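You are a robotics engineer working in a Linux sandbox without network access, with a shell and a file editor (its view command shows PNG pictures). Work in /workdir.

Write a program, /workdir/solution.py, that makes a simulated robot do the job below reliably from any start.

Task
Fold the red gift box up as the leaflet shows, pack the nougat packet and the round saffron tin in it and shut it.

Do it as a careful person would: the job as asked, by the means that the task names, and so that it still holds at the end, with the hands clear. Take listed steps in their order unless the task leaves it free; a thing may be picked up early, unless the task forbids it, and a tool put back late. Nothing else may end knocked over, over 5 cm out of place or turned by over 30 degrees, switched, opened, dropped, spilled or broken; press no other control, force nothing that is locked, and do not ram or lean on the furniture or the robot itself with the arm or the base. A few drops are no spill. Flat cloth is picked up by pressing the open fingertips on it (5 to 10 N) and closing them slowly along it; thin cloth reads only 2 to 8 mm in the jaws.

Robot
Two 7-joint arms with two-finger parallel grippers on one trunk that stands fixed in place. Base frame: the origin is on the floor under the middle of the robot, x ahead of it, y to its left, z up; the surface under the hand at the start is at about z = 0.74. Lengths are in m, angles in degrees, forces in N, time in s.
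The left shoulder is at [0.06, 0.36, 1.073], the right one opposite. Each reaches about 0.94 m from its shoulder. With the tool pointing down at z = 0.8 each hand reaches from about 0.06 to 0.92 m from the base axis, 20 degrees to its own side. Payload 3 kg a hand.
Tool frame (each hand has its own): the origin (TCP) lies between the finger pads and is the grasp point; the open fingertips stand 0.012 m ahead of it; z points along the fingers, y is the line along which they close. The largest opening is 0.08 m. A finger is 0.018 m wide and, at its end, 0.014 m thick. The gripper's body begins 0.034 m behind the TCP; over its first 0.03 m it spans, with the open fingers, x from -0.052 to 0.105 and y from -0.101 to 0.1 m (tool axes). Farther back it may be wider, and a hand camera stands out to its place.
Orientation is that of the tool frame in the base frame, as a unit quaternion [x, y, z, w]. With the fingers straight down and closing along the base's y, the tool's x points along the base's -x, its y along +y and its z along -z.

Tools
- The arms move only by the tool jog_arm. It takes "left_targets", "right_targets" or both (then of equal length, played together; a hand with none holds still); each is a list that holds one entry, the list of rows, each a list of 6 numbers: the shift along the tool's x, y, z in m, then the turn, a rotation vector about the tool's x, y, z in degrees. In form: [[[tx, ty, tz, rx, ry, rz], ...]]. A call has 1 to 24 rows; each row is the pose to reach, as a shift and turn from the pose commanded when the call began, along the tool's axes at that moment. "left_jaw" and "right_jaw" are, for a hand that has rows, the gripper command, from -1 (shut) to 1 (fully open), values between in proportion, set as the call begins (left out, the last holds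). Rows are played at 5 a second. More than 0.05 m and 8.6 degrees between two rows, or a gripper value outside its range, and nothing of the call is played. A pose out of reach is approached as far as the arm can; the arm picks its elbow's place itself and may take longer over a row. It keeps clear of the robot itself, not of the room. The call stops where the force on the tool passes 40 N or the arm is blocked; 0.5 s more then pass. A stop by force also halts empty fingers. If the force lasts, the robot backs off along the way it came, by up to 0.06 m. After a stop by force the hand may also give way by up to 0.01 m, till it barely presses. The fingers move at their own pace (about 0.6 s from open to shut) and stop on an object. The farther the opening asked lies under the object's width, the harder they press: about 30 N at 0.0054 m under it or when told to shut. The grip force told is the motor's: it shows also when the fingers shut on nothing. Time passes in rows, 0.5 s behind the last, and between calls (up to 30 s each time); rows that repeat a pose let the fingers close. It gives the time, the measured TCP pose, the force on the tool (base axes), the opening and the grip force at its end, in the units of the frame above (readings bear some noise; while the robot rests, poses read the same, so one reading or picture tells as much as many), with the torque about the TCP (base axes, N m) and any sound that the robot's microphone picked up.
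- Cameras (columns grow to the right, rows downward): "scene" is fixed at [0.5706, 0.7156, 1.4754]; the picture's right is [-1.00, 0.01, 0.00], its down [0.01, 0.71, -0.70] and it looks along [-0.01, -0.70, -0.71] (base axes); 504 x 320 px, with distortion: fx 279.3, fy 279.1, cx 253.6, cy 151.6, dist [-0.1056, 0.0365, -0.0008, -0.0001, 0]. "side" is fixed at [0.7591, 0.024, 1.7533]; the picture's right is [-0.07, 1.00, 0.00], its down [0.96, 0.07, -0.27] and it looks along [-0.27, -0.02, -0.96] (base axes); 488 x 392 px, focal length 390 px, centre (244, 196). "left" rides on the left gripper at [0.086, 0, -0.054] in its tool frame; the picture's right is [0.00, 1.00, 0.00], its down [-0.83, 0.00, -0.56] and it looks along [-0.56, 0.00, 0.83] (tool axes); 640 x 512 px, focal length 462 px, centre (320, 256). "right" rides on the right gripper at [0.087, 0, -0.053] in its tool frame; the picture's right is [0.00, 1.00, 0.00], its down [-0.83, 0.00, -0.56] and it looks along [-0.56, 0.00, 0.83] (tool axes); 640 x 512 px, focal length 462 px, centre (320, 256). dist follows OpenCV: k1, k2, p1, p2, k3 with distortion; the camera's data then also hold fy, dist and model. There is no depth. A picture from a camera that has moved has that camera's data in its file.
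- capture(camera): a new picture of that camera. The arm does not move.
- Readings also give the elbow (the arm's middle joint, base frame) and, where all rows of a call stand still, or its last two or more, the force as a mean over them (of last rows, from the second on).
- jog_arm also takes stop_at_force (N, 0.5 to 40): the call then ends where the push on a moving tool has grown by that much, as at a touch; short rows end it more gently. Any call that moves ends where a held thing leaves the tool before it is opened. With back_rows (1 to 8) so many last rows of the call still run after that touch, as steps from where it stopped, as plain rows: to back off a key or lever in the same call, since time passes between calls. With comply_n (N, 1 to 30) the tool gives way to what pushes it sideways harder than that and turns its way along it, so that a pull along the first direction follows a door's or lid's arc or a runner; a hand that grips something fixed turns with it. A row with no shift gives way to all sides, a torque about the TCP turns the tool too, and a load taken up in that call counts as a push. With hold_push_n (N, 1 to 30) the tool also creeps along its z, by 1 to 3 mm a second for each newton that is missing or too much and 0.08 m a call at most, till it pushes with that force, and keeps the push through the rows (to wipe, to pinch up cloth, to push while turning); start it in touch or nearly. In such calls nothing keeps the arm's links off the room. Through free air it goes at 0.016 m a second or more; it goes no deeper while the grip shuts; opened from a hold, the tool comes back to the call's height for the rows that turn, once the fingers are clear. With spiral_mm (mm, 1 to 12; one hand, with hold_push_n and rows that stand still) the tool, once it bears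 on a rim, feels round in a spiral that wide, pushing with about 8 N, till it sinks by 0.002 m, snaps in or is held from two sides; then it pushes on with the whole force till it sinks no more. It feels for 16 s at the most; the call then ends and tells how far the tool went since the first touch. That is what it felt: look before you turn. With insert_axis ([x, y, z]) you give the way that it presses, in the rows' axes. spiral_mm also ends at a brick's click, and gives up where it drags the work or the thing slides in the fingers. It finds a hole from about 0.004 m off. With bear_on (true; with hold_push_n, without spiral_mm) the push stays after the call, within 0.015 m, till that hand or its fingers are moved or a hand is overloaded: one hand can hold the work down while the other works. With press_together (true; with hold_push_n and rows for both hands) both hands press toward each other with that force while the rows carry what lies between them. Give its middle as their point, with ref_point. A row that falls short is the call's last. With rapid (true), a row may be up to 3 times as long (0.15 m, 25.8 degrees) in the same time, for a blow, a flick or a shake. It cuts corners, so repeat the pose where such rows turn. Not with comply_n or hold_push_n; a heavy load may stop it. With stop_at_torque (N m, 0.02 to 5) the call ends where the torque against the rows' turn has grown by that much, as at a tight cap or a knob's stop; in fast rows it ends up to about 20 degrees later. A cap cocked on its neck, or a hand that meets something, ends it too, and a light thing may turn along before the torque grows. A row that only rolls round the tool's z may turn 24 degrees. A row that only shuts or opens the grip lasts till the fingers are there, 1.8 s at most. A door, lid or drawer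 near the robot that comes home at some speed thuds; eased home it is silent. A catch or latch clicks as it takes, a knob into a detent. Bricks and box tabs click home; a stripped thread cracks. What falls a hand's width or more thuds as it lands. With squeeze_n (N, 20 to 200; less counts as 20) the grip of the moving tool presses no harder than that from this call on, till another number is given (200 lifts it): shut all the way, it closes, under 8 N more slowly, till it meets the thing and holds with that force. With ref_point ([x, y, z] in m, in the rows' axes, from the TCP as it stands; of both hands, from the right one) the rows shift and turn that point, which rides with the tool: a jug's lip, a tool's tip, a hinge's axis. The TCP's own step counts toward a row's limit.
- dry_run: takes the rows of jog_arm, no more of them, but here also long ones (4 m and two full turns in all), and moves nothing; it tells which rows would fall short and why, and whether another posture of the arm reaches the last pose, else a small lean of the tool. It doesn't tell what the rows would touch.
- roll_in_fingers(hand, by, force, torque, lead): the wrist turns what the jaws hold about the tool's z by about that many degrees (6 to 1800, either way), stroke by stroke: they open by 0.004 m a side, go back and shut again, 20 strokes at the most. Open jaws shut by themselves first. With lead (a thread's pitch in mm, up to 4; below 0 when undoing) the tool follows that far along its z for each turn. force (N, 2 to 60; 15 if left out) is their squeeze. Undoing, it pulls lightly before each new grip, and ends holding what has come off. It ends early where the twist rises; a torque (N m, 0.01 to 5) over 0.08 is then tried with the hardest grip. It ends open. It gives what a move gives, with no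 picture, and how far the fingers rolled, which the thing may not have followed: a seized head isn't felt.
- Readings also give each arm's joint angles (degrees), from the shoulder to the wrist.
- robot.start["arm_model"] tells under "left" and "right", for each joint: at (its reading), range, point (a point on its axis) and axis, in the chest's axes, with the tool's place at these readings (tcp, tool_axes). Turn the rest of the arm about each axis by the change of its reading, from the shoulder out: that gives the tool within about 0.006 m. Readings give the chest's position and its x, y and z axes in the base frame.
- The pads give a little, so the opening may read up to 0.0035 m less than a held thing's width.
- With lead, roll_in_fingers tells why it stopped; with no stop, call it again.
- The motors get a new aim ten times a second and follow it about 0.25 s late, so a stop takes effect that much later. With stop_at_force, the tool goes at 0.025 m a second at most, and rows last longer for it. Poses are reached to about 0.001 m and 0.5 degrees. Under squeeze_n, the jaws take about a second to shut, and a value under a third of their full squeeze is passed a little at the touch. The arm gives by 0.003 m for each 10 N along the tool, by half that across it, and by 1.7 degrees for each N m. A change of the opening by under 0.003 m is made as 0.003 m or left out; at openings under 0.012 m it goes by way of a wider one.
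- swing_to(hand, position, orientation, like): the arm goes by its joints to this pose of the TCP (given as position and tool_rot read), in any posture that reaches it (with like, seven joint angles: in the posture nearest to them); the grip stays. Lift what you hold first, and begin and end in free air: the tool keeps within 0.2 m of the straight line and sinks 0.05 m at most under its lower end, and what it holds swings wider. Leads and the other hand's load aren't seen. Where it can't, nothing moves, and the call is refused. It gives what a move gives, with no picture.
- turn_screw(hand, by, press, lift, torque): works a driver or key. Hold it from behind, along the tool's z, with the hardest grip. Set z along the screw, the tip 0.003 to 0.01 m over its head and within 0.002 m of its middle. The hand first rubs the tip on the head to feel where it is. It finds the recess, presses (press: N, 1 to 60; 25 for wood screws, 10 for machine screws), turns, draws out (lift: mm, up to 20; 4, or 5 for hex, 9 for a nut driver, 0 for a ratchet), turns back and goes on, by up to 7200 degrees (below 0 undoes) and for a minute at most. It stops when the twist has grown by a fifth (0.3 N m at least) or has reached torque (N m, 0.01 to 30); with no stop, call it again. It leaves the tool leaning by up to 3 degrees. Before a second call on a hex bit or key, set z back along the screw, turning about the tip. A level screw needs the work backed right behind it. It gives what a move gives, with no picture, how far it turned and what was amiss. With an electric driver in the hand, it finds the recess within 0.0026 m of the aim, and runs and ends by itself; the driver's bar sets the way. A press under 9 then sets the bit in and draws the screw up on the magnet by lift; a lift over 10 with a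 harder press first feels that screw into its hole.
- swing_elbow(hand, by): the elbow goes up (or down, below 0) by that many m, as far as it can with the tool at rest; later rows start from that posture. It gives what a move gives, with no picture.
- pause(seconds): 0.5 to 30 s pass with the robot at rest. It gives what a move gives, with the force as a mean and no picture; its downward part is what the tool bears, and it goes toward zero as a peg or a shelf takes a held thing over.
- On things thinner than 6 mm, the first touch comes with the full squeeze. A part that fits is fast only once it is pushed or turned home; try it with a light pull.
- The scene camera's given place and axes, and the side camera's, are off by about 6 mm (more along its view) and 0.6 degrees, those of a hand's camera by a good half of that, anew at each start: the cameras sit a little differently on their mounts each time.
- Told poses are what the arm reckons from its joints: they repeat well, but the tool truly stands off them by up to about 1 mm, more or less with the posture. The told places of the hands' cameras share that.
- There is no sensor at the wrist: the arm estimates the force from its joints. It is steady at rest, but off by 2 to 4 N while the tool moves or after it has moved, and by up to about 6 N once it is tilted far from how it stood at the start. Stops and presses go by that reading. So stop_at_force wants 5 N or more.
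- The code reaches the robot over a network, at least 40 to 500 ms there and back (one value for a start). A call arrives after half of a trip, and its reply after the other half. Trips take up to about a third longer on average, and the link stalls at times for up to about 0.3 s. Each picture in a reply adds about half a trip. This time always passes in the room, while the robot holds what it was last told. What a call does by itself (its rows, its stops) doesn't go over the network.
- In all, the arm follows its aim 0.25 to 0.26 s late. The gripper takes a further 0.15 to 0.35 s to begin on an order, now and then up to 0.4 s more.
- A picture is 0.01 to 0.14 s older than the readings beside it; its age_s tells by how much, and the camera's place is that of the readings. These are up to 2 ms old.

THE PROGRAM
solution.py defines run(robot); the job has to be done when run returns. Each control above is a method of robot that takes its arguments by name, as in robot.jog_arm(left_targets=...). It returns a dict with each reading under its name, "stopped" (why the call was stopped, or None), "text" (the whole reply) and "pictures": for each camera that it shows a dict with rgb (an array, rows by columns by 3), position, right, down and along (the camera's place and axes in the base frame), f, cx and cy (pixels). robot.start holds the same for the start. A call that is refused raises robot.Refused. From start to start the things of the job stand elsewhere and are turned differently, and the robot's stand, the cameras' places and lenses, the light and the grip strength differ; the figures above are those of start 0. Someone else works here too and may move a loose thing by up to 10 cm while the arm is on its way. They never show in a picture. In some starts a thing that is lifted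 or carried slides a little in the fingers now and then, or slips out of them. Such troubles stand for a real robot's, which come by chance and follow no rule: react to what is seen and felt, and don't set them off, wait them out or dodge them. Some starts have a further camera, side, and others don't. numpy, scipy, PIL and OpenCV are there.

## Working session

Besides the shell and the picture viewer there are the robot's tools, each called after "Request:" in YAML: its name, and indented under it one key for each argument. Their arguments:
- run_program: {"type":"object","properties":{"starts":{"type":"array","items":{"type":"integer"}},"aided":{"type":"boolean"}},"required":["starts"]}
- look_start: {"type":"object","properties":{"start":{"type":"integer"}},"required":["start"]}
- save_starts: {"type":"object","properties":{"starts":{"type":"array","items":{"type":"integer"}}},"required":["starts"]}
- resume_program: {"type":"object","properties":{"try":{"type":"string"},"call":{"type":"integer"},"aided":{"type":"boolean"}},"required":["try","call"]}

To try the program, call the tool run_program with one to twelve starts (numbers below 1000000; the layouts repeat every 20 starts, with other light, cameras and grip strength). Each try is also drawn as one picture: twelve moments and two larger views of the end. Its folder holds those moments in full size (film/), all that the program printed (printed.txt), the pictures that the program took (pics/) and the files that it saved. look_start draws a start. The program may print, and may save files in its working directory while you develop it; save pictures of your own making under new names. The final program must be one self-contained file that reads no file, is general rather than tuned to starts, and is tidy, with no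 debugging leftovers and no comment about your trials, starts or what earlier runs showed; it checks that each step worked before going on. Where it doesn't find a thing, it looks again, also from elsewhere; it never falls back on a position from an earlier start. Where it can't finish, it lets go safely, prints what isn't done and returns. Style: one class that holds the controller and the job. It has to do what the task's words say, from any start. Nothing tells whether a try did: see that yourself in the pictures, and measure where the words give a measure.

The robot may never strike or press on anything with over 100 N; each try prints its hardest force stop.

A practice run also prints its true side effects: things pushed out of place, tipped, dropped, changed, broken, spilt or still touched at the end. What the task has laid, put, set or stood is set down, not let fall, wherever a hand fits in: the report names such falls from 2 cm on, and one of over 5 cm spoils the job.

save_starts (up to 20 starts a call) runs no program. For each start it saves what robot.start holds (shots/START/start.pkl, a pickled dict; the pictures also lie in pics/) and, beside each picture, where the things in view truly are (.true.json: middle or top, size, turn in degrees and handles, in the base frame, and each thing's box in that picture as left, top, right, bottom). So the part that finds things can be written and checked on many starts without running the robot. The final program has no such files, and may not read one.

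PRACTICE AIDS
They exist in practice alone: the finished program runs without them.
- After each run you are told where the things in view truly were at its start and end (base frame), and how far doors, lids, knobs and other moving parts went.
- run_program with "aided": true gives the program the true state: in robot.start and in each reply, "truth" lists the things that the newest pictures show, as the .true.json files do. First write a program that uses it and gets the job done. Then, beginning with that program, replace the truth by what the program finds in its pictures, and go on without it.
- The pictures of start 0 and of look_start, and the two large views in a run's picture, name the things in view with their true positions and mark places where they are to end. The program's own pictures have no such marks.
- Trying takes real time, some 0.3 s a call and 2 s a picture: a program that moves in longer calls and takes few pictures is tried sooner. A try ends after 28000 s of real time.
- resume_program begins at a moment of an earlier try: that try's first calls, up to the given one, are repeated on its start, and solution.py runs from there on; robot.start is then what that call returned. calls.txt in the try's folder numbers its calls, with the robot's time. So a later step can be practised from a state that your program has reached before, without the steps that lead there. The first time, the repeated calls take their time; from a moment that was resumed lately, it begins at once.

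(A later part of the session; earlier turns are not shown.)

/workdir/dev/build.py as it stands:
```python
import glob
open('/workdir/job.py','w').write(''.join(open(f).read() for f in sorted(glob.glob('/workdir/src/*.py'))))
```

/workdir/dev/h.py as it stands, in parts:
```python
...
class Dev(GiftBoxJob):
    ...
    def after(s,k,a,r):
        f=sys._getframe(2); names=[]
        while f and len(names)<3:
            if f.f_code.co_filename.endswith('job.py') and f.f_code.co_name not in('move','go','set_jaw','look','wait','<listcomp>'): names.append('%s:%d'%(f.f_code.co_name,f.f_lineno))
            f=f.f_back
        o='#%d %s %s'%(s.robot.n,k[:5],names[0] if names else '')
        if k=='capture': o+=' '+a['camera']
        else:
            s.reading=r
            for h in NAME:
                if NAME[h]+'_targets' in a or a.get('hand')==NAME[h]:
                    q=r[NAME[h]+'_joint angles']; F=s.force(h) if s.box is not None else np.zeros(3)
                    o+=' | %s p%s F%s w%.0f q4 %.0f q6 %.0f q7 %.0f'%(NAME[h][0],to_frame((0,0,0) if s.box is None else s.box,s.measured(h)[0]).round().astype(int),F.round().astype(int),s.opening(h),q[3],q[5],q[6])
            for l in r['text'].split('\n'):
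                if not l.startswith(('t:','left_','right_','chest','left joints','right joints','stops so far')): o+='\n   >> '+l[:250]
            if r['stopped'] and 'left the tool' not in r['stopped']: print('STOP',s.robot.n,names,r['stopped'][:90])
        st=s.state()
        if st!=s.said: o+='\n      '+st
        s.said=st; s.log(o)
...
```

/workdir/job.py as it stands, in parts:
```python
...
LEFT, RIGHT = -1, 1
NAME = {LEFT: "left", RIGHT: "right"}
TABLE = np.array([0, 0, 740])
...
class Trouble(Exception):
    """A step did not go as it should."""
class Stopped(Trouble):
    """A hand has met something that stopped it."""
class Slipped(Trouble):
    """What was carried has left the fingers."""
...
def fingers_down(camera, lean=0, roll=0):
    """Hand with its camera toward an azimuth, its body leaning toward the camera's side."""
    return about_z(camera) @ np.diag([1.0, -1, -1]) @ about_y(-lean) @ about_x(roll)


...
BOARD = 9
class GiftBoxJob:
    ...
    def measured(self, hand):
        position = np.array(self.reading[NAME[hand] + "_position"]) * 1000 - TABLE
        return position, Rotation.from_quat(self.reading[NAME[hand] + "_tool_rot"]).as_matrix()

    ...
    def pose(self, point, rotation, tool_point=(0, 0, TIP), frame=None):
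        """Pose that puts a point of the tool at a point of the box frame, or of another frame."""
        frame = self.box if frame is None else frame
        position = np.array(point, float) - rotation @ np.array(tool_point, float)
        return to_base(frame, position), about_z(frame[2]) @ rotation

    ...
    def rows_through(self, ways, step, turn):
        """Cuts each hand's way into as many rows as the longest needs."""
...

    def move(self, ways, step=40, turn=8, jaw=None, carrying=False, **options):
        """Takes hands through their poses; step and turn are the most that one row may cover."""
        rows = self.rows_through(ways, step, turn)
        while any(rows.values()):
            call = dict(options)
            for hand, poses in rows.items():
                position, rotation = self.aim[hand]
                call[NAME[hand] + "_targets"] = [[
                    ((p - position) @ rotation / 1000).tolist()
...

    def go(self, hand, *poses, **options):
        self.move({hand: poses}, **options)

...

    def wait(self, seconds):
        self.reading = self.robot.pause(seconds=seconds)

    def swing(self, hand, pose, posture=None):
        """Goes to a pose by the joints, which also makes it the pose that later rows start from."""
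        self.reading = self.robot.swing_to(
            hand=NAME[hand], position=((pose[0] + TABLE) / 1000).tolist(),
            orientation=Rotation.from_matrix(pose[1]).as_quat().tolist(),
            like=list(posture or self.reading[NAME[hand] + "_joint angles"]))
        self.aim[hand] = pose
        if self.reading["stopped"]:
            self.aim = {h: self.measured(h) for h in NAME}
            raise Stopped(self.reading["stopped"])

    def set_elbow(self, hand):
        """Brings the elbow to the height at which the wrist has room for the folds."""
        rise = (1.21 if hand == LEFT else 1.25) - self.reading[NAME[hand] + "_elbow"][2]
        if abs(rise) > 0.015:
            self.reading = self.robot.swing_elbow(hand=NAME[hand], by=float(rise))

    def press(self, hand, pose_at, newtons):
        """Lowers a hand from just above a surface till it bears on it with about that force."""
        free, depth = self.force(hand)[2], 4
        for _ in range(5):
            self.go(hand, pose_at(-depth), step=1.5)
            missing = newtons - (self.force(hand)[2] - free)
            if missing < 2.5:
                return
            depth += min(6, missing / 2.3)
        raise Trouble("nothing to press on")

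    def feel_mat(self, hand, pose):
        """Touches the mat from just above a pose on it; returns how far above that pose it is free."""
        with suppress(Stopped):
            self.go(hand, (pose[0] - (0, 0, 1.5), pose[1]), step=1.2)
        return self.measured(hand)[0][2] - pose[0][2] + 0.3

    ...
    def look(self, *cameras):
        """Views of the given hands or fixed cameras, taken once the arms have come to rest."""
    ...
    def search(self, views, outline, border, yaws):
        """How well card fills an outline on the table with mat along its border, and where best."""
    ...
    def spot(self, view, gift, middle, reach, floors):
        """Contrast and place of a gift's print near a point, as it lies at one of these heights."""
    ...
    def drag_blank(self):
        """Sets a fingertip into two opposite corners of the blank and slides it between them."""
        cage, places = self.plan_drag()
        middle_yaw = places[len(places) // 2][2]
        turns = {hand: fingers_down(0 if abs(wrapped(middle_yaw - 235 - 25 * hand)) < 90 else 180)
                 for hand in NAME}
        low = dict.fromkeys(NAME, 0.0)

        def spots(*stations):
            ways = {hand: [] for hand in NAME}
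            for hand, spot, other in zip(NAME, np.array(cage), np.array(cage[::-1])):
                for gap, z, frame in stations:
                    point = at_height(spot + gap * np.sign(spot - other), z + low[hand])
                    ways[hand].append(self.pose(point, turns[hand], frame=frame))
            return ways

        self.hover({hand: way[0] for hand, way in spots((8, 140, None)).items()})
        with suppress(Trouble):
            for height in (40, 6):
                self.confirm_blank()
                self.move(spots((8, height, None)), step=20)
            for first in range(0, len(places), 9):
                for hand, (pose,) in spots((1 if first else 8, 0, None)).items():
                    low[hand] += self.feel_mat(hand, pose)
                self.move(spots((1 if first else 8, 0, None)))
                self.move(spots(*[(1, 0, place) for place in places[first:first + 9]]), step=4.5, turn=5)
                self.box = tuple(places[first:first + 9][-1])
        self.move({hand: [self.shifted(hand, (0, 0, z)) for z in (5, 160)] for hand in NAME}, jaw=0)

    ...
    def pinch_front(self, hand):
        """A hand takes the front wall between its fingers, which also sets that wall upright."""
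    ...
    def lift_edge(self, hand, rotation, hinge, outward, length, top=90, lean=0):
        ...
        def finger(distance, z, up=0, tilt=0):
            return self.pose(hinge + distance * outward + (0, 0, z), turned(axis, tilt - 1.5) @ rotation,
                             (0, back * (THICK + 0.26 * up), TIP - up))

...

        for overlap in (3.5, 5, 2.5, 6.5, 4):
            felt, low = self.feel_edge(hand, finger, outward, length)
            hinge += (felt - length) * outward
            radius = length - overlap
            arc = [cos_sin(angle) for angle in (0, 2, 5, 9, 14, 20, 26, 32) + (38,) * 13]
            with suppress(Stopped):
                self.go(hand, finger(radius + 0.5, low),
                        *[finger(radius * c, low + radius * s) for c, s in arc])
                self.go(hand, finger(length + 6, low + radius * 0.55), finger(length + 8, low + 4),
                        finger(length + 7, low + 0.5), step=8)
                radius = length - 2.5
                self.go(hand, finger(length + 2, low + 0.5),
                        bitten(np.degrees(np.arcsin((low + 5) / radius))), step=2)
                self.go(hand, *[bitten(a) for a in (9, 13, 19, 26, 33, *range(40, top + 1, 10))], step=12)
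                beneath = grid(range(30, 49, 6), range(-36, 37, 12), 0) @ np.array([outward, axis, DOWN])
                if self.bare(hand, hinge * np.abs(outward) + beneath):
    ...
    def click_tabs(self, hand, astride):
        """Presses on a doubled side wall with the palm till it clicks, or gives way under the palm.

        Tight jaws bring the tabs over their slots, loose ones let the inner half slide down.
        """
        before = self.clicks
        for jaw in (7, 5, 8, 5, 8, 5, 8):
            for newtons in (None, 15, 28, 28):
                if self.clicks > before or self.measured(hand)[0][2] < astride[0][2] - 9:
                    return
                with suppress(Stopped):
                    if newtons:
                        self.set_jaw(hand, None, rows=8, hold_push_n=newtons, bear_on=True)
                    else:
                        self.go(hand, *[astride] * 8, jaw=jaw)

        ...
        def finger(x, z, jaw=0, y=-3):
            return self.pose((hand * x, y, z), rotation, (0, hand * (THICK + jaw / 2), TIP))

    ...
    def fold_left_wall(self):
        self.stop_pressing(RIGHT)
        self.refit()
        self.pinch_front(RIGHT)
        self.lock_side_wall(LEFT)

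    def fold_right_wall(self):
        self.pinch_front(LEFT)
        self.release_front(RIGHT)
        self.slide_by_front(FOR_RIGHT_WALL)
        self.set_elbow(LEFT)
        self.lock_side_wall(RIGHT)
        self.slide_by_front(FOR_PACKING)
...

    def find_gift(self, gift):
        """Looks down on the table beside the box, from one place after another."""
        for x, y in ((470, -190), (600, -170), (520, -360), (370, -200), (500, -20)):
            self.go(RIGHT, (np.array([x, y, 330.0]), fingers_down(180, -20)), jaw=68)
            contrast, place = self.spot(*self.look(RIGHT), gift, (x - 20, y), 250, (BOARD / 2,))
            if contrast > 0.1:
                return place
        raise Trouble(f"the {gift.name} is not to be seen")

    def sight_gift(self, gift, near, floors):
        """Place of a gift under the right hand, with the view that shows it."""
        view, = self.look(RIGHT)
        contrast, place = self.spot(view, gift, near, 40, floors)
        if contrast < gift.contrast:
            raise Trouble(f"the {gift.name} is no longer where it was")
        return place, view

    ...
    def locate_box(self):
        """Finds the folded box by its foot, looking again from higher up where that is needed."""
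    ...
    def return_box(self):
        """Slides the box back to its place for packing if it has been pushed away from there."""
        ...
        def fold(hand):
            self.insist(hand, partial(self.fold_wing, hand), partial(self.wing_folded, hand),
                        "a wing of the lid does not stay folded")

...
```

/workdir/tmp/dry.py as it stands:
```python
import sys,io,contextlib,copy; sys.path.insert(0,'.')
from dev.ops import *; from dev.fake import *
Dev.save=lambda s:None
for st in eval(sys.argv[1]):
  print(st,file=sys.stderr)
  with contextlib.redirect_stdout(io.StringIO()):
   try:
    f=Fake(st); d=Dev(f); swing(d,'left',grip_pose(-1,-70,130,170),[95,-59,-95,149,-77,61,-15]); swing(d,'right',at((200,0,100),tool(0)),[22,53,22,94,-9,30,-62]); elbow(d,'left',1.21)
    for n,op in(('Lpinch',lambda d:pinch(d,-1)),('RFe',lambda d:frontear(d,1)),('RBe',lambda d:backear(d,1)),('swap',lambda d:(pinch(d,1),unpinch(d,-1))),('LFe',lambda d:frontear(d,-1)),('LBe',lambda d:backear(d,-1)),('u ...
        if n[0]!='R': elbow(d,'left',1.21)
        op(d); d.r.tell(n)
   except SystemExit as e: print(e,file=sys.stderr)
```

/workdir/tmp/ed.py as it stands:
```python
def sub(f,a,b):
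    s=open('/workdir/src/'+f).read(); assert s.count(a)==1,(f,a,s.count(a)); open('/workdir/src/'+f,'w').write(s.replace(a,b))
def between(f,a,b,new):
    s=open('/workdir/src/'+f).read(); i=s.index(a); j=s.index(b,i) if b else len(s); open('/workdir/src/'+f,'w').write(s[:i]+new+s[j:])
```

```bash
cd /workdir; cp -r src src_100; cat tmp/ed.py; cat > tmp/e1.py <<'E'
from ed import *
between('b_move','    def move(self, ways','    def go(self, hand','''    def order(self, control, busy, **arguments):
        """Runs a control of the robot and tells why it stopped, if it did.

        A stop takes the pressure off a hand that was holding the box, so that hand presses again.
        """
        self.reading = control(**arguments)
        self.clicks += self.reading["text"].count("click")
        stop = self.reading["stopped"]
        if stop:
            meant, self.aim = self.aim, {hand: self.measured(hand) for hand in NAME}
            for idle in NAME.keys() - busy:
                if np.linalg.norm(meant[idle][0] - self.aim[idle][0]) > 1.5:
                    self.go(idle, meant[idle], step=1.5, jolts=0)
        return stop

    def move(self, ways, step=40, turn=8, jaw=None, carrying=False, jolts=1, **options):
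        """Takes hands through their poses; step and turn are the most that one row may cover.

        Card that slides between the jaws or snaps past a finger stops a call too. The move goes on
        after the first, unless something is carried, and after the second so many jolts.
        """
        rows = self.rows_through(ways, step, turn)
        while any(rows.values()):
            call = dict(options)
            for hand, poses in rows.items():
                position, rotation = self.aim[hand]
                call[NAME[hand] + "_targets"] = [[
                    ((p - position) @ rotation / 1000).tolist()
                    + Rotation.from_matrix(rotation.T @ r).as_rotvec(degrees=True).tolist()
                    for p, r in poses[:24]]]
                if jaw is not None:
                    call[NAME[hand] + "_jaw"] = float(np.clip(jaw / 40 - 1, -1, 1))
            stop = self.order(self.robot.jog_arm, rows.keys(), **call)
            if not stop:
                self.aim.update({hand: poses[:24][-1] for hand, poses in rows.items()})
                rows = {hand: poses[24:] for hand, poses in rows.items()}
                if "out of reach" in self.reading["text"]:
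                    raise Trouble("a pose is out of reach")
                continue
            row = re.search(r"row (\\d+)", stop)
            played = int(row.group(1)) if row else 1
            if "left the tool" in stop:
                if carrying:
                    raise Slipped(stop)
            elif jolts and not carrying and "stop_at_force" not in options:
                jolts, played = jolts - 1, played - 1
            else:
                raise Stopped(stop)
            rows = self.rows_through({hand: poses[played:] for hand, poses in rows.items()}, step, turn)

''')
between('b_move','    def wait(self, seconds)','    def press(self, hand','''    def wait(self, seconds):
        self.order(self.robot.pause, (), seconds=seconds)

    def swing(self, hand, pose, posture=None):
        """Goes to a pose by the joints, which also makes it the pose that later rows start from."""
        like = list(posture or self.reading[NAME[hand] + "_joint angles"])
        for _ in range(2):
            stop = self.order(self.robot.swing_to, {hand}, hand=NAME[hand], like=like,
                              position=((pose[0] + TABLE) / 1000).tolist(),
                              orientation=Rotation.from_matrix(pose[1]).as_quat().tolist())
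            if not stop:
                self.aim[hand] = pose
                return
        raise Stopped(stop)

    def set_elbow(self, hand):
        """Brings the elbow to the height at which the wrist has room for the folds."""
        for _ in range(2):
            rise = float((1.21 if hand == LEFT else 1.25) - self.reading[NAME[hand] + "_elbow"][2])
            if abs(rise) < 0.015 or not self.order(self.robot.swing_elbow, {hand}, hand=NAME[hand], by=rise):
                return

''')
sub('b_move','(pose[0] - (0, 0, 1.5), pose[1]), step=1.2)','(pose[0] - (0, 0, 1.5), pose[1]), step=1.2, jolts=0)')
sub('d_fetch','''                self.move(spots((8, height, None)), step=20)''','''                self.move(spots((8, height, None)), step=20, jolts=0)''')
sub('d_fetch','''                self.move(spots(*[(1, 0, place) for place in places[first:first + 9]]), step=4.5, turn=5)
                self.box = tuple(places[first:first + 9][-1])''','''                stretch = places[first:first + 9]
                self.move(spots(*[(1, 0, place) for place in stretch]), step=4.5, turn=5, jolts=0)
                self.box = tuple(stretch[-1])''')
sub('f_walls','''*[finger(radius * c, low + radius * s) for c, s in arc])''','''*[finger(radius * c, low + radius * s) for c, s in arc], jolts=0)''')
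sub('g_sides','''hold_push_n=newtons, bear_on=True)''','''jolts=0, hold_push_n=newtons, bear_on=True)''')
between('h_pack','    def find_gift(self','    def sight_gift(self','''    def find_gift(self, gift):
        """Looks down on the table beside the box, from one place after another."""
        best, place = 0.05, None
        for x, y in ((470, -190), (600, -170), (520, -360), (370, -200), (500, -20)):
            self.go(RIGHT, (np.array([x, y, 330.0]), fingers_down(180, -20)), jaw=68)
            contrast, seen = self.spot(*self.look(RIGHT), gift, (x - 20, y), 250, (BOARD / 2,))
            if contrast > best:
                best, place = contrast, seen
            if best > 0.1:
                break
        if place is None:
            raise Trouble(f"the {gift.name} is not to be seen")
        return place

''')
sub('i_lid','''        self.pinch_front(RIGHT)
        fold(LEFT)''','''        try:
            self.pinch_front(RIGHT)
        except Trouble as trouble:
            print(f"Looking again: {trouble}")
            self.rise(RIGHT, 190)
            self.locate_box()
            self.return_box()
            self.pinch_front(RIGHT)
        fold(LEFT)''')
E
cd tmp; python e1.py; cd ..; python dev/build.py; python dev/dry.py | tail -4; awk 'length>110' job.py | wc -l; awk '{print length}' job.py | sort -n | tail -3
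```

```text
def sub(f,a,b):
    s=open('/workdir/src/'+f).read(); assert s.count(a)==1,(f,a,s.count(a)); open('/workdir/src/'+f,'w').write(s.replace(a,b))
def between(f,a,b,new):
    s=open('/workdir/src/'+f).read(); i=s.index(a); j=s.index(b,i) if b else len(s); open('/workdir/src/'+f,'w').write(s[:i]+new+s[j:])
locate_box        sig 0.117 mrg  51 gap 173 low 263 q6  44 q4 118..123 14:288 3:353 8:368 13:385 5:399
packedGi          sig 0.094 mrg  47 gap  48 low 263 q6  51 q4  85..114 14:302 9:314 13:318 11:343 8:351
fold_wings        sig 0.059 mrg  16 gap  64 low 137 q6   1 q4  92..153 9:42 14:61 13:68 15:99 3:107
shut_box          sig 0.037 mrg  23 gap  87 low 148 q6  27 q4  48..151 13:168 14:169 9:175 11:193 8:195
3
111
112
112Traceback (most recent call last):
  File "/workdir/tmp/e1.py", line 2, in <module>
    between('b_move','    def move(self, ways','    def go(self, hand','''    def order(self, control, busy, **arguments):
    ~~~~~~~^^^^^^^^^^^^^^^^^^^^^^^^^^^^^^^^^^^^^^^^^^^^^^^^^^^^^^^^^^^^^^^^^^^^^^^^^^^^^^^^^^^^^^^^^^^^^^^^^^^^^^^^^^^^^^^
            """Runs a control of the robot and tells why it stopped, if it did.
            ^^^^^^^^^^^^^^^^^^^^^^^^^^^^^^^^^^^^^^^^^^^^^^^^^^^^^^^^^^^^^^^^^^^
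    ...<47 lines>...
    
    
    ''')
    ^^^^
  File "/workdir/tmp/ed.py", line 4, in between
    s=open('/workdir/src/'+f).read(); i=s.index(a); j=s.index(b,i) if b else len(s); open('/workdir/src/'+f,'w').write(s[:i]+new+s[j:])
      ~~~~^^^^^^^^^^^^^^^^^^^
FileNotFoundError: [Errno 2] No such file or directory: '/workdir/src/b_move'
```

```bash
cd /workdir; cat > tmp/ed.py <<'E'
def P(f): return '/workdir/src/'+f+('' if f.endswith('.py') else '.py')
def sub(f,a,b):
    s=open(P(f)).read(); assert s.count(a)==1,(f,a,s.count(a)); open(P(f),'w').write(s.replace(a,b))
def between(f,a,b,new):
    s=open(P(f)).read(); i=s.index(a); j=s.index(b,i) if b else len(s); open(P(f),'w').write(s[:i]+new+s[j:])
E
cd tmp; python e1.py; cd ..; python dev/build.py; sed -i "s/not in('move','go','set_jaw','look','wait','<listcomp>')/not in('order','move','go','set_jaw','look','wait','<listcomp>')/" dev/h.py; python dev/dry.py | tail -4; awk 'length>110 {print NR": "$0}' job.py; cat dev/dry.py | head -60
```

```text
locate_box        sig 0.117 mrg  51 gap 173 low 263 q6  44 q4 118..123 14:288 3:353 8:368 13:385 5:399
packedGi          sig 0.094 mrg  47 gap  48 low 263 q6  51 q4  85..114 14:302 9:314 13:318 11:343 8:351
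fold_wings        sig 0.059 mrg  16 gap  64 low 137 q6   1 q4  92..153 9:42 14:61 13:68 15:99 3:107
shut_box          sig 0.037 mrg  23 gap  87 low 148 q6  27 q4  48..151 13:168 14:169 9:175 11:193 8:195
48:                 (135.5, 101), (111, 115), (84.5, 116.5), (80.5, 120), (91.5, 123.5), (103.5, 131), (115, 142.5),
154: NOUGAT = Gift("nougat packet", 50, 20, "greenness", nougat_print, 0.14, range(90, 270, 3), 10, (-31, 5), 6, 16)
789:         self.insist(LEFT, take_tuck, partial(self.holds_card, LEFT), "the tuck flap is not between the fingers")
"""Kinematic run of job.py: reach margins and the points that the hands sweep."""
import sys; sys.path.insert(0,'/workdir')
import numpy as np, job
from job import *
from dev.fake import *
FEET={0:((862,255),(745,-150)),1:((930,420),(870,8)),2:((772,297),(805,-118)),3:((847,412),(732,20)),4:((845,285),(820,-132)),5:((826,310),(746,-103)),6:((772,281),(866,-128)),7:((937,427),(800,37)),8:((765,477),(735,57)),9:((652,444),(787,53)),10:((915,345),(890,-70)),11:((745,220),(839,-189)),12:((822,282),(785,-140)),13:((690,347),(785,-67)),14:((822,472),(688,77)),15:((692,517),(787,105)),16:((802,372),(877,-45)),17:((740,497),(815,80)),18:((792,207),(762,-208)),19:((762,520),(790,98))}
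def hand_points(p,R,w):
    P=[(x,y,12) for x in(-10,10) for y in(-w/2-14,w/2+14)]+[(x,y,z) for x in(-30,30) for y in(-100,100) for z in(-34,-95)]+[(105,y,z) for y in(-22,22) for z in(-38,-72)]+[(-52,y,z) for y in(-25,25) for z in(-40,-90)]
    return p+np.array(P)@R.T
def clearance(P,foot,end=False):
    a,b=np.array(foot,float); u=(a-b)/np.linalg.norm(a-b); n=np.array([u[1],-u[0]]); d=P[:,:2]-(a+b)/2
    f=-(d@n)+np.minimum(P[:,2],265)*.727; e=np.abs(d@u)-210
    return np.max([f,e,P[:,2]-265],axis=0).min()
class Rec(Fake):
    Refused=KeyError
    def __init__(s,*a): super().__init__(*a); s.pts=[]
    def jog_arm(s,**k):
        for h in M:
            for r in k.get(h+'_targets',[[]])[0]:
                p,R=s.c[h]; s.pts.append(hand_points((p+R@r[:3])*1000-TABLE,R@Rot.from_rotvec(r[3:],degrees=True).as_matrix(),s.w[h]*1000))
        return super().jog_arm(**k)
class Dry(GiftBoxJob):
    def look(s,*c): return [None]*len(c)
    def refit(s,*a,**k): return {LEFT:None,RIGHT:None}
    def bare(s,*a): return True
    def shows(s,v,P): return [np.zeros(P.shape[:-1])]*2
    def holds_card(s,h): return True
    def confirm_blank(s): pass
    def press(s,h,f,n): s.go(h,f(-3))
    def feel_edge(s,h,f,o,e): s.go(h,f(e+12,5),f(e,0)); return e,0
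    def click_tabs(s,h,a): s.go(h,a); s.clicks+=2
    def search(s,*a): return 1,s.box
    def fit_box(s,*a,**k): return 1000
    def tuck_folded(s): super().tuck_folded(); return True
    def spot(s,*a): return 1,s.box
def dry(box,steps,tell=False,setup=None):
    f=Rec(); j=Dry(f); j.box=box; j.leaflet=ACROSS*0+800; out={}
    if setup: setup(j)
    for st in steps:
        name,*a=st if isinstance(st,tuple) else (st,); f.pts=[]; f.worst=[]
        try: getattr(j,name)(*a)
        except SystemExit: out[name+str(a and a[0])]=None; break
        out[name+(str(a[0])[:2] if a else '')]=(np.vstack(f.pts),np.array(f.worst).min(0))
    return out
ALL=['pin_blank','fold_front_wall','raise_back_wall','crease_back_wall','turn_for_ears',('fold_ears',LEFT),('fold_ears',RIGHT),'straighten_walls','fold_left_wall','fold_right_wall','locate_box',('packed',TIN),'fold_wings','shut_box']
def line(w): return 'sig %.3f mrg %3.0f gap %3.0f low %3.0f q6 %3.0f q4 %3.0f..%3.0f'%(w[0],w[1],w[2]*1000,(w[3]-.74)*1000,w[4],w[6],-w[5])
if __name__=='__main__':
    for k,v in dry(FOR_LONG_WALLS,ALL).items():
        if v is None: print(k,'UNREACHABLE'); continue
        c={s:clearance(v[0],f) for s,f in FEET.items()}
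        print(k.ljust(17),line(v[1]),' '.join('%d:%.0f'%(s,x) for s,x in sorted(c.items(),key=lambda t:t[1])[:5]))
```

Request:
run_program:
  starts: [105,107,111,112,118,119,113,115,102,101,104,100]
  aided: true

```text
start 105: the program ran to its end; ended at 1013 s after 486 calls; force stops 1, the hardest at 40 N; side effects: none; picture: runs/101_start105/film.png
truly, at the start (base frame, m): red gift box middle [0.458, 0.129, 0.741], turned -120.0 degrees; nougat packet middle [0.509, -0.336, 0.759], turned 123.0 degrees; red gift box inside top [0.461, 0.127, 0.742], turned -120.0 degrees; round saffron tin middle [0.586, -0.277, 0.758], turned 135.0 degrees; red gift box back wall middle [0.533, 0.085, 0.741], turned to -0.0 degrees (shut 90.0, open 0.0); red gift box left back ear middle [0.586, 0.18, 0.741], turned to 0.0 degrees (shut 90.0, open 0.0); red gift box left outer wall middle [0.516, 0.23, 0.741], turned to -0.0 degrees (shut 90.0, open 0.0); gift board middle [0.544, -0.309, 0.744], turned 127.0 degrees; red gift box left wall top middle [0.533, 0.259, 0.741], turned to 0.0 degrees (shut 90.0, open 0.0); red gift box lid middle [0.608, 0.043, 0.741], turned to -0.0 degrees (shut 90.0, open 0.0); red gift box left lid wing middle [0.659, 0.129, 0.741], turned to 0.0 degrees (shut 90.0, open 0.0); red gift box left inner wall middle [0.549, 0.288, 0.741], turned to 0.0 degrees (shut 90.0, open 0.0); red gift box front wall middle [0.383, 0.172, 0.741], turned to 0.0 degrees (shut 90.0, open 0.0); red gift box right back ear middle [0.478, -0.008, 0.741], turned to 0.0 degrees (shut 90.0, open 0.0); red gift box left front ear middle [0.438, 0.265, 0.741], turned to -0.0 degrees (shut 90.0, open 0.0); red gift box right outer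 wall middle [0.4, 0.027, 0.741], turned to -0.0 degrees (shut 90.0, open 0.0)
truly, at the end (base frame, m): red gift box middle [0.486, 0.211, 0.741], turned -92.0 degrees; nougat packet middle [0.489, 0.241, 0.752], turned 178.0 degrees; red gift box inside top [0.49, 0.211, 0.742], turned -92.0 degrees; round saffron tin middle [0.482, 0.184, 0.751], turned 136.0 degrees; red gift box left wall top middle [0.489, 0.295, 0.803], turned to 88.9 degrees (shut 90.0, open 0.0); red gift box right wall top middle [0.482, 0.127, 0.803], turned to 88.5 degrees (shut 90.0, open 0.0); red gift box left lid wing middle [0.489, 0.288, 0.778], turned to 91.6 degrees (shut 90.0, open 0.0); red gift box left front ear middle [0.458, 0.296, 0.771], turned to 89.5 degrees (shut 90.0, open 0.0); red gift box left outer wall middle [0.489, 0.297, 0.772], turned to 89.6 degrees (shut 90.0, open 0.0); red gift box left inner wall middle [0.489, 0.292, 0.773], turned to 90.5 degrees (shut 90.0, open 0.0); red gift box lid middle [0.486, 0.211, 0.801], turned to 91.3 degrees (shut 90.0, open 0.0); red gift box right front ear middle [0.451, 0.129, 0.771], turned to 89.5 degrees (shut 90.0, open 0.0); red gift box right lid wing middle [0.483, 0.135, 0.778], turned to 92.8 degrees (shut 90.0, open 0.0); red gift box left back ear middle [0.52, 0.293, 0.77], turned to 89.5 degrees (shut 90.0, open 0.0); red gift box right outer wall middle [0.482, 0.125, 0.772], turned to 89.6 degrees (shut 90.0, open 0.0); red gift box right inner wall middle [0.483, 0.13, 0.773], turned to 90.8 degrees (shut 90.0, open 0.0)
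truly, parts that move: red gift box back wall turns from 90 (shut) to 0 (open) degrees: -0 at the start, -0 to 150.2 on the way, 90.8 at the end; red gift box left back ear turns from 90 (shut) to 0 (open) degrees: 0 at the start, -23.1 to 154.5 on the way, 89.5 at the end; red gift box left outer wall turns from 90 (shut) to 0 (open) degrees: -0 at the start, -0.5 to 90.5 on the way, 89.6 at the end; red gift box left wall top turns from 90 (shut) to 0 (open) degrees: 0 at the start, -0.4 to 90 on the way, 88.9 at the end; red gift box lid turns from 90 (shut) to 0 (open) degrees: -0 at the start, -20.7 to 91.5 on the way, 91.3 at the end; red gift box left lid wing turns from 90 (shut) to 0 (open) degrees: 0 at the start, 0 to 159.3 on the way, 91.6 at the end; red gift box left inner wall turns from 90 (shut) to 0 (open) degrees: 0 at the start, -0.1 to 140.5 on the way, 90.5 at the end; red gift box front wall turns from 90 (shut) to 0 (open) degrees: 0 at the start, 0 to 147 on the way, 89.4 at the end
STOP 290 ['click_tabs:913', 'fold_side_wall:946', 'insist:323'] stopped in row 2 (left hand): the force on the tool passed its limit at 40 N (the readings
Looking again: the saffron tin is no longer where it was
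== 486 t1013 end [+1 -1 +0] F=89 B=91 lid=91 tuck=88 LFe=90 RFe=90 LBe=90 RBe=90 Lo=90 Lt=89 Li=90 Ro=90 Rt=88 Ri=91 Lw=92 Rw=93 nou[-29   1  12] rou[29 -4 11]

start 107: the program ran to its end; ended at 864 s after 487 calls; force stops 4, the hardest at 40 N; side effects: none; picture: runs/101_start107/film.png
truly, at the start (base frame, m): red gift box middle [0.511, 0.16, 0.741], turned -30.0 degrees; nougat packet middle [0.658, -0.121, 0.759], turned -120.0 degrees; red gift box inside top [0.513, 0.164, 0.742], turned -30.0 degrees; round saffron tin middle [0.571, -0.079, 0.758], turned -108.0 degrees; red gift box lid middle [0.597, 0.31, 0.741], turned to 0.0 degrees (shut 90.0, open 0.0); red gift box tuck flap middle [0.639, 0.381, 0.741], turned to -0.0 degrees (shut 90.0, open 0.0); red gift box left lid wing middle [0.511, 0.361, 0.741], turned to 0.0 degrees (shut 90.0, open 0.0); red gift box back wall middle [0.554, 0.236, 0.741], turned to -0.0 degrees (shut 90.0, open 0.0); red gift box right lid wing middle [0.685, 0.261, 0.741], turned to 0.0 degrees (shut 90.0, open 0.0); red gift box left back ear middle [0.46, 0.288, 0.741], turned to 0.0 degrees (shut 90.0, open 0.0); red gift box right back ear middle [0.647, 0.18, 0.741], turned to 0.0 degrees (shut 90.0, open 0.0); gift board middle [0.618, -0.102, 0.744], turned -116.0 degrees; red gift box left outer wall middle [0.41, 0.219, 0.741], turned to -0.0 degrees (shut 90.0, open 0.0); red gift box right outer wall middle [0.612, 0.102, 0.741], turned to -0.0 degrees (shut 90.0, open 0.0); red gift box left wall top middle [0.381, 0.235, 0.741], turned to -0.0 degrees (shut 90.0, open 0.0); red gift box right wall top middle [0.641, 0.085, 0.741], turned to 0.0 degrees (shut 90.0,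 open 0.0)
truly, at the end (base frame, m): red gift box middle [0.484, 0.209, 0.741], turned -93.0 degrees; nougat packet middle [0.489, 0.24, 0.752], turned 178.0 degrees; red gift box inside top [0.488, 0.209, 0.742], turned -93.0 degrees; round saffron tin middle [0.481, 0.182, 0.751], turned -111.0 degrees; red gift box left wall top middle [0.488, 0.293, 0.803], turned to 87.0 degrees (shut 90.0, open 0.0); red gift box right wall top middle [0.48, 0.126, 0.803], turned to 91.7 degrees (shut 90.0, open 0.0); red gift box left lid wing middle [0.488, 0.285, 0.778], turned to 94.1 degrees (shut 90.0, open 0.0); red gift box left front ear middle [0.457, 0.294, 0.771], turned to 89.5 degrees (shut 90.0, open 0.0); red gift box left outer wall middle [0.488, 0.295, 0.772], turned to 89.6 degrees (shut 90.0, open 0.0); red gift box left inner wall middle [0.488, 0.29, 0.773], turned to 92.3 degrees (shut 90.0, open 0.0); red gift box lid middle [0.484, 0.209, 0.801], turned to 91.3 degrees (shut 90.0, open 0.0); red gift box right front ear middle [0.448, 0.127, 0.771], turned to 89.7 degrees (shut 90.0, open 0.0); red gift box left back ear middle [0.519, 0.291, 0.77], turned to 89.5 degrees (shut 90.0, open 0.0); red gift box right lid wing middle [0.48, 0.134, 0.778], turned to 95.6 degrees (shut 90.0, open 0.0); red gift box right outer wall middle [0.48, 0.123, 0.772], turned to 89.6 degrees (shut 90.0, open 0.0); red gift box right inner wall middle [0.48, 0.129, 0.772], turned to 87.6 degrees (shut 90.0, open 0.0)
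truly, parts that move: red gift box lid turns from 90 (shut) to 0 (open) degrees: 0 at the start, -19.2 to 91.5 on the way, 91.3 at the end; red gift box tuck flap turns from 90 (shut) to 0 (open) degrees: -0 at the start, -38.8 to 123.4 on the way, 88.2 at the end; red gift box left lid wing turns from 90 (shut) to 0 (open) degrees: 0 at the start, 0 to 160 on the way, 94.1 at the end; red gift box back wall turns from 90 (shut) to 0 (open) degrees: -0 at the start, -0 to 151.2 on the way, 90.8 at the end; red gift box right lid wing turns from 90 (shut) to 0 (open) degrees: 0 at the start, 0 to 162.5 on the way, 95.6 at the end; red gift box left back ear turns from 90 (shut) to 0 (open) degrees: 0 at the start, -26 to 155.3 on the way, 89.5 at the end; red gift box right back ear turns from 90 (shut) to 0 (open) degrees: 0 at the start, -26 to 155.6 on the way, 89.5 at the end; red gift box left outer wall turns from 90 (shut) to 0 (open) degrees: -0 at the start, -0.6 to 90.4 on the way, 89.6 at the end
STOP 80 ['lift_edge:736', 'fold_front_wall:757', 'begin_box:1235'] stopped in row 2 (left hand): the force on the tool passed its limit at 40 N (the readings
STOP 294 ['click_tabs:913', 'fold_side_wall:946', 'insist:323'] stopped in row 1 (left hand): the force on the tool passed its limit at 40 N (the readings
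STOP 347 ['click_tabs:913', 'fold_side_wall:946', 'insist:323'] stopped in row 2 (right hand): the force on the tool passed its limit at 40 N (the reading
STOP 349 ['click_tabs:913', 'fold_side_wall:946', 'insist:323'] stopped in row 3 (right hand): the force on the tool passed its limit at 40 N (the reading
== 487 t864 end [+2 -0 +0] F=89 B=91 lid=91 tuck=88 LFe=90 RFe=90 LBe=90 RBe=90 Lo=90 Lt=87 Li=92 Ro=90 Rt=92 Ri=88 Lw=94 Rw=96 nou[-30   3  12] rou[29 -2 11]

start 111: the program ran to its end; ended at 890 s after 508 calls; force stops 4, the hardest at 40 N; side effects: none; picture: runs/101_start111/film.png
truly, at the start (base frame, m): red gift box middle [0.454, 0.089, 0.741], turned -99.0 degrees; nougat packet middle [0.375, -0.197, 0.759], turned 15.0 degrees; red gift box inside top [0.458, 0.089, 0.742], turned -99.0 degrees; round saffron tin middle [0.407, -0.289, 0.758], turned 27.0 degrees; red gift box left lid wing middle [0.642, 0.162, 0.741], turned to 0.0 degrees (shut 90.0, open 0.0); red gift box left back ear middle [0.555, 0.183, 0.741], turned to 0.0 degrees (shut 90.0, open 0.0); red gift box lid middle [0.625, 0.062, 0.741], turned to 0.0 degrees (shut 90.0, open 0.0); red gift box tuck flap middle [0.707, 0.05, 0.741], turned to -0.0 degrees (shut 90.0, open 0.0); gift box leaflet middle [0.886, 0.036, 0.873], turned -77.0 degrees; red gift box back wall middle [0.54, 0.076, 0.741], turned to -0.0 degrees (shut 90.0, open 0.0); red gift box left outer wall middle [0.472, 0.205, 0.741], turned to -0.0 degrees (shut 90.0, open 0.0); red gift box left wall top middle [0.477, 0.238, 0.741], turned to 0.0 degrees (shut 90.0, open 0.0); red gift box left inner wall middle [0.483, 0.27, 0.741], turned to 0.0 degrees (shut 90.0, open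 0.0); red gift box right lid wing middle [0.611, -0.037, 0.741], turned to 0.0 degrees (shut 90.0, open 0.0); gift board middle [0.39, -0.24, 0.744], turned 19.0 degrees; red gift box right back ear middle [0.522, -0.031, 0.741], turned to 0.0 degrees (shut 90.0, open 0.0)
truly, at the end (base frame, m): red gift box middle [0.488, 0.209, 0.741], turned -93.0 degrees; nougat packet middle [0.493, 0.239, 0.752], turned -3.0 degrees; red gift box inside top [0.492, 0.208, 0.742], turned -93.0 degrees; round saffron tin middle [0.482, 0.182, 0.751], turned 24.0 degrees; red gift box left wall top middle [0.493, 0.292, 0.803], turned to 88.8 degrees (shut 90.0, open 0.0); red gift box right wall top middle [0.483, 0.125, 0.803], turned to 88.6 degrees (shut 90.0, open 0.0); red gift box left lid wing middle [0.492, 0.284, 0.778], turned to 95.1 degrees (shut 90.0, open 0.0); red gift box left front ear middle [0.461, 0.294, 0.771], turned to 89.5 degrees (shut 90.0, open 0.0); red gift box left outer wall middle [0.493, 0.295, 0.772], turned to 89.6 degrees (shut 90.0, open 0.0); red gift box left inner wall middle [0.493, 0.289, 0.773], turned to 90.5 degrees (shut 90.0, open 0.0); red gift box lid middle [0.488, 0.209, 0.801], turned to 91.5 degrees (shut 90.0, open 0.0); red gift box right front ear middle [0.452, 0.127, 0.771], turned to 89.5 degrees (shut 90.0, open 0.0); red gift box right lid wing middle [0.484, 0.134, 0.778], turned to 96.3 degrees (shut 90.0, open 0.0); red gift box left back ear middle [0.524, 0.29, 0.77], turned to 89.5 degrees (shut 90.0, open 0.0); red gift box right outer wall middle [0.483, 0.123, 0.772], turned to 89.6 degrees (shut 90.0, open 0.0); red gift box right inner wall middle [0.483, 0.128, 0.773], turned to 90.8 degrees (shut 90.0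, open 0.0)
truly, parts that move: red gift box left lid wing turns from 90 (shut) to 0 (open) degrees: 0 at the start, 0 to 162.4 on the way, 95.1 at the end; red gift box left back ear turns from 90 (shut) to 0 (open) degrees: 0 at the start, -21.8 to 155.6 on the way, 89.5 at the end; red gift box lid turns from 90 (shut) to 0 (open) degrees: 0 at the start, -22.2 to 91.5 on the way, 91.5 at the end; red gift box tuck flap turns from 90 (shut) to 0 (open) degrees: -0 at the start, -36.3 to 114.3 on the way, 88.1 at the end; red gift box back wall turns from 90 (shut) to 0 (open) degrees: -0 at the start, -0 to 149.8 on the way, 90.7 at the end; red gift box left outer wall turns from 90 (shut) to 0 (open) degrees: -0 at the start, -0.5 to 90.5 on the way, 89.6 at the end; red gift box left wall top turns from 90 (shut) to 0 (open) degrees: 0 at the start, -0.4 to 88.9 on the way, 88.8 at the end; red gift box left inner wall turns from 90 (shut) to 0 (open) degrees: 0 at the start, 0 to 140.9 on the way, 90.5 at the end
STOP 115 ['lift_edge:736', 'fold_front_wall:757', 'begin_box:1235'] stopped in row 7 (left hand): the force on the tool passed its limit at 40 N (the readings
STOP 133 ['lift_edge:736', 'fold_front_wall:757', 'begin_box:1235'] stopped in row 5 (left hand): the force on the tool passed its limit at 40 N (the readings
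STOP 370 ['click_tabs:913', 'fold_side_wall:946', 'insist:323'] stopped in row 4 (right hand): the force on the tool passed its limit at 40 N (the reading
STOP 373 ['click_tabs:915', 'fold_side_wall:946', 'insist:323'] stopped in row 4 (right hand): the force on the tool passed its limit at 40 N (the reading
== 508 t890 end [+1 -0 +0] F=89 B=91 lid=92 tuck=88 LFe=90 RFe=90 LBe=90 RBe=90 Lo=90 Lt=89 Li=90 Ro=90 Rt=89 Ri=91 Lw=95 Rw=96 nou[-29   3  12] rou[29 -5 11]

start 112: the program ran to its end; ended at 866 s after 511 calls; force stops 4, the hardest at 40 N; side effects: none; picture: runs/101_start112/film.png
truly, at the start (base frame, m): red gift box middle [0.533, 0.158, 0.741], turned -37.0 degrees; nougat packet middle [0.48, -0.157, 0.759], turned 64.0 degrees; red gift box inside top [0.536, 0.162, 0.742], turned -37.0 degrees; round saffron tin middle [0.57, -0.194, 0.758], turned 76.0 degrees; red gift box left back ear middle [0.498, 0.291, 0.741], turned to 0.0 degrees (shut 90.0, open 0.0); red gift box left lid wing middle [0.557, 0.358, 0.741], turned to 0.0 degrees (shut 90.0, open 0.0); red gift box back wall middle [0.585, 0.228, 0.741], turned to -0.0 degrees (shut 90.0, open 0.0); red gift box lid middle [0.637, 0.297, 0.741], turned to 0.0 degrees (shut 90.0, open 0.0); red gift box left outer wall middle [0.44, 0.228, 0.741], turned to -0.0 degrees (shut 90.0, open 0.0); red gift box left wall top middle [0.413, 0.248, 0.741], turned to 0.0 degrees (shut 90.0, open 0.0); red gift box left inner wall middle [0.387, 0.268, 0.741], turned to 0.0 degrees (shut 90.0, open 0.0); red gift box tuck flap middle [0.686, 0.363, 0.741], turned to -0.0 degrees (shut 90.0, open 0.0); gift board middle [0.522, -0.174, 0.744], turned 68.0 degrees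; red gift box right lid wing middle [0.718, 0.237, 0.741], turned to 0.0 degrees (shut 90.0, open 0.0); red gift box right back ear middle [0.671, 0.162, 0.741], turned to 0.0 degrees (shut 90.0, open 0.0); red gift box left front ear middle [0.395, 0.155, 0.741], turned to -0.0 degrees (shut 90.0, open 0.0)
truly, at the end (base frame, m): red gift box middle [0.484, 0.219, 0.741], turned -92.0 degrees; nougat packet middle [0.489, 0.246, 0.752], turned 0.0 degrees; red gift box inside top [0.488, 0.219, 0.742], turned -92.0 degrees; round saffron tin middle [0.481, 0.19, 0.751], turned 73.0 degrees; red gift box left wall top middle [0.487, 0.303, 0.803], turned to 96.1 degrees (shut 90.0, open 0.0); red gift box right wall top middle [0.482, 0.135, 0.803], turned to 87.8 degrees (shut 90.0, open 0.0); red gift box left lid wing middle [0.487, 0.295, 0.778], turned to 92.4 degrees (shut 90.0, open 0.0); red gift box left outer wall middle [0.487, 0.305, 0.772], turned to 89.6 degrees (shut 90.0, open 0.0); red gift box left front ear middle [0.455, 0.303, 0.771], turned to 89.5 degrees (shut 90.0, open 0.0); red gift box left inner wall middle [0.487, 0.3, 0.772], turned to 83.3 degrees (shut 90.0, open 0.0); red gift box lid middle [0.484, 0.219, 0.801], turned to 91.3 degrees (shut 90.0, open 0.0); red gift box right front ear middle [0.45, 0.136, 0.771], turned to 89.5 degrees (shut 90.0, open 0.0); red gift box right lid wing middle [0.482, 0.142, 0.778], turned to 92.3 degrees (shut 90.0, open 0.0); red gift box left back ear middle [0.518, 0.301, 0.77], turned to 89.5 degrees (shut 90.0, open 0.0); red gift box right outer wall middle [0.481, 0.133, 0.772], turned to 89.6 degrees (shut 90.0, open 0.0); red gift box right inner wall middle [0.482, 0.138, 0.773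], turned to 91.5 degrees (shut 90.0, open 0.0)
truly, parts that move: red gift box left back ear turns from 90 (shut) to 0 (open) degrees: 0 at the start, -22.9 to 156.7 on the way, 89.5 at the end; red gift box left lid wing turns from 90 (shut) to 0 (open) degrees: 0 at the start, 0 to 160.8 on the way, 92.4 at the end; red gift box back wall turns from 90 (shut) to 0 (open) degrees: -0 at the start, -0 to 150.1 on the way, 90.8 at the end; red gift box lid turns from 90 (shut) to 0 (open) degrees: 0 at the start, -23.9 to 91.5 on the way, 91.3 at the end; red gift box left outer wall turns from 90 (shut) to 0 (open) degrees: -0 at the start, -0.6 to 90.5 on the way, 89.6 at the end; red gift box left wall top turns from 90 (shut) to 0 (open) degrees: 0 at the start, -0.4 to 96.8 on the way, 96.1 at the end; red gift box left inner wall turns from 90 (shut) to 0 (open) degrees: 0 at the start, 0 to 140.9 on the way, 83.3 at the end; red gift box tuck flap turns from 90 (shut) to 0 (open) degrees: -0 at the start, -33.6 to 122.3 on the way, 88.2 at the end
STOP 80 ['lift_edge:736', 'fold_front_wall:757', 'begin_box:1235'] stopped in row 3 (left hand): the force on the tool passed its limit at 40 N (the readings
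STOP 97 ['lift_edge:736', 'fold_front_wall:757', 'begin_box:1235'] stopped in row 6 (left hand): the force on the tool passed its limit at 40 N (the readings
STOP 286 ['click_tabs:913', 'fold_side_wall:946', 'insist:323'] stopped in row 7 (left hand): the force on the tool passed its limit at 40 N (the readings
STOP 338 ['click_tabs:913', 'fold_side_wall:946', 'insist:323'] stopped in row 7 (left hand): the force on the tool passed its limit at 40 N (the readings
STOP 361 ['take_gift:1006', 'pack:1081'] stopped in row 1 (right hand): the force on the tool changed by as much as was asked; the 
Looking again: stopped in row 1 (right hand): the force on the tool changed by as much as was asked; the commanded pose now lies on the row's line, as far along as the tool got
STOP 389 ['set_down:1061', 'make_room:1074', 'pack:1080'] stopped in row 2 (right hand): the force on the tool changed by as much as was asked; the 
== 511 t866 end [+1 -1 -0] F=89 B=91 lid=91 tuck=88 LFe=90 RFe=90 LBe=90 RBe=90 Lo=90 Lt=96 Li=83 Ro=90 Rt=88 Ri=92 Lw=92 Rw=92 nou[-26   3  12] rou[30 -3 11]

start 118: the program ran to its end; ended at 859 s after 463 calls; force stops 7, the hardest at 45 N; side effects: none; picture: runs/101_start118/film.png
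truly, at the start (base frame, m): red gift box middle [0.486, 0.177, 0.741], turned -86.0 degrees; nougat packet middle [0.519, -0.282, 0.759], turned -155.0 degrees; red gift box inside top [0.49, 0.177, 0.742], turned -86.0 degrees; round saffron tin middle [0.471, -0.197, 0.758], turned -143.0 degrees; red gift box left back ear middle [0.563, 0.291, 0.741], turned to 0.0 degrees (shut 90.0, open 0.0); red gift box left lid wing middle [0.652, 0.29, 0.741], turned to 0.0 degrees (shut 90.0, open 0.0); red gift box left wall top middle [0.475, 0.327, 0.741], turned to 0.0 degrees (shut 90.0, open 0.0); red gift box left inner wall middle [0.473, 0.359, 0.741], turned to 0.0 degrees (shut 90.0, open 0.0); red gift box left outer wall middle [0.477, 0.293, 0.741], turned to -0.0 degrees (shut 90.0, open 0.0); red gift box back wall middle [0.573, 0.183, 0.741], turned to -0.0 degrees (shut 90.0, open 0.0); red gift box lid middle [0.658, 0.189, 0.741], turned to -0.0 degrees (shut 90.0, open 0.0); red gift box tuck flap middle [0.741, 0.195, 0.741], turned to -0.0 degrees (shut 90.0, open 0.0); red gift box left front ear middle [0.393, 0.279, 0.741], turned to -0.0 degrees (shut 90.0, open 0.0); gift board middle [0.497, -0.242, 0.744], turned -151.0 degrees; red gift box front wall middle [0.399, 0.171, 0.741], turned to 0.0 degrees (shut 90.0, open 0.0); red gift box right lid wing middle [0.666, 0.088, 0.741], turned to 0.0 degrees (shut 90.0, open 0.0)
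truly, at the end (base frame, m): red gift box middle [0.5, 0.316, 0.741], turned -78.0 degrees; nougat packet middle [0.519, -0.282, 0.759], turned -155.0 degrees; red gift box inside top [0.504, 0.317, 0.742], turned -78.0 degrees; round saffron tin middle [0.471, -0.197, 0.758], turned -143.0 degrees; red gift box tuck flap middle [0.556, 0.328, 0.94], turned to 3.4 degrees (shut 90.0, open 0.0); red gift box right lid wing middle [0.578, 0.23, 0.859], turned to 0.0 degrees (shut 90.0, open 0.0); red gift box lid middle [0.557, 0.329, 0.858], turned to 1.0 degrees (shut 90.0, open 0.0); red gift box left lid wing middle [0.535, 0.427, 0.859], turned to 0.7 degrees (shut 90.0, open 0.0); red gift box right inner wall middle [0.52, 0.224, 0.804], turned to 67.3 degrees (shut 90.0, open 0.0); red gift box left wall top middle [0.482, 0.398, 0.803], turned to 89.3 degrees (shut 90.0, open 0.0); red gift box right wall top middle [0.526, 0.195, 0.792], turned to 43.6 degrees (shut 90.0, open 0.0); red gift box right front ear middle [0.487, 0.229, 0.77], turned to 93.0 degrees (shut 90.0, open 0.0); red gift box right back ear middle [0.549, 0.242, 0.771], turned to 91.0 degrees (shut 90.0, open 0.0); red gift box front wall middle [0.445, 0.304, 0.772], turned to 89.8 degrees (shut 90.0, open 0.0); red gift box left front ear middle [0.452, 0.391, 0.77], turned to 89.5 degrees (shut 90.0, open 0.0); red gift box right outer wall middle [0.522, 0.213, 0.765], turned to 51.6 degrees (shut 90.0, open 0.0)
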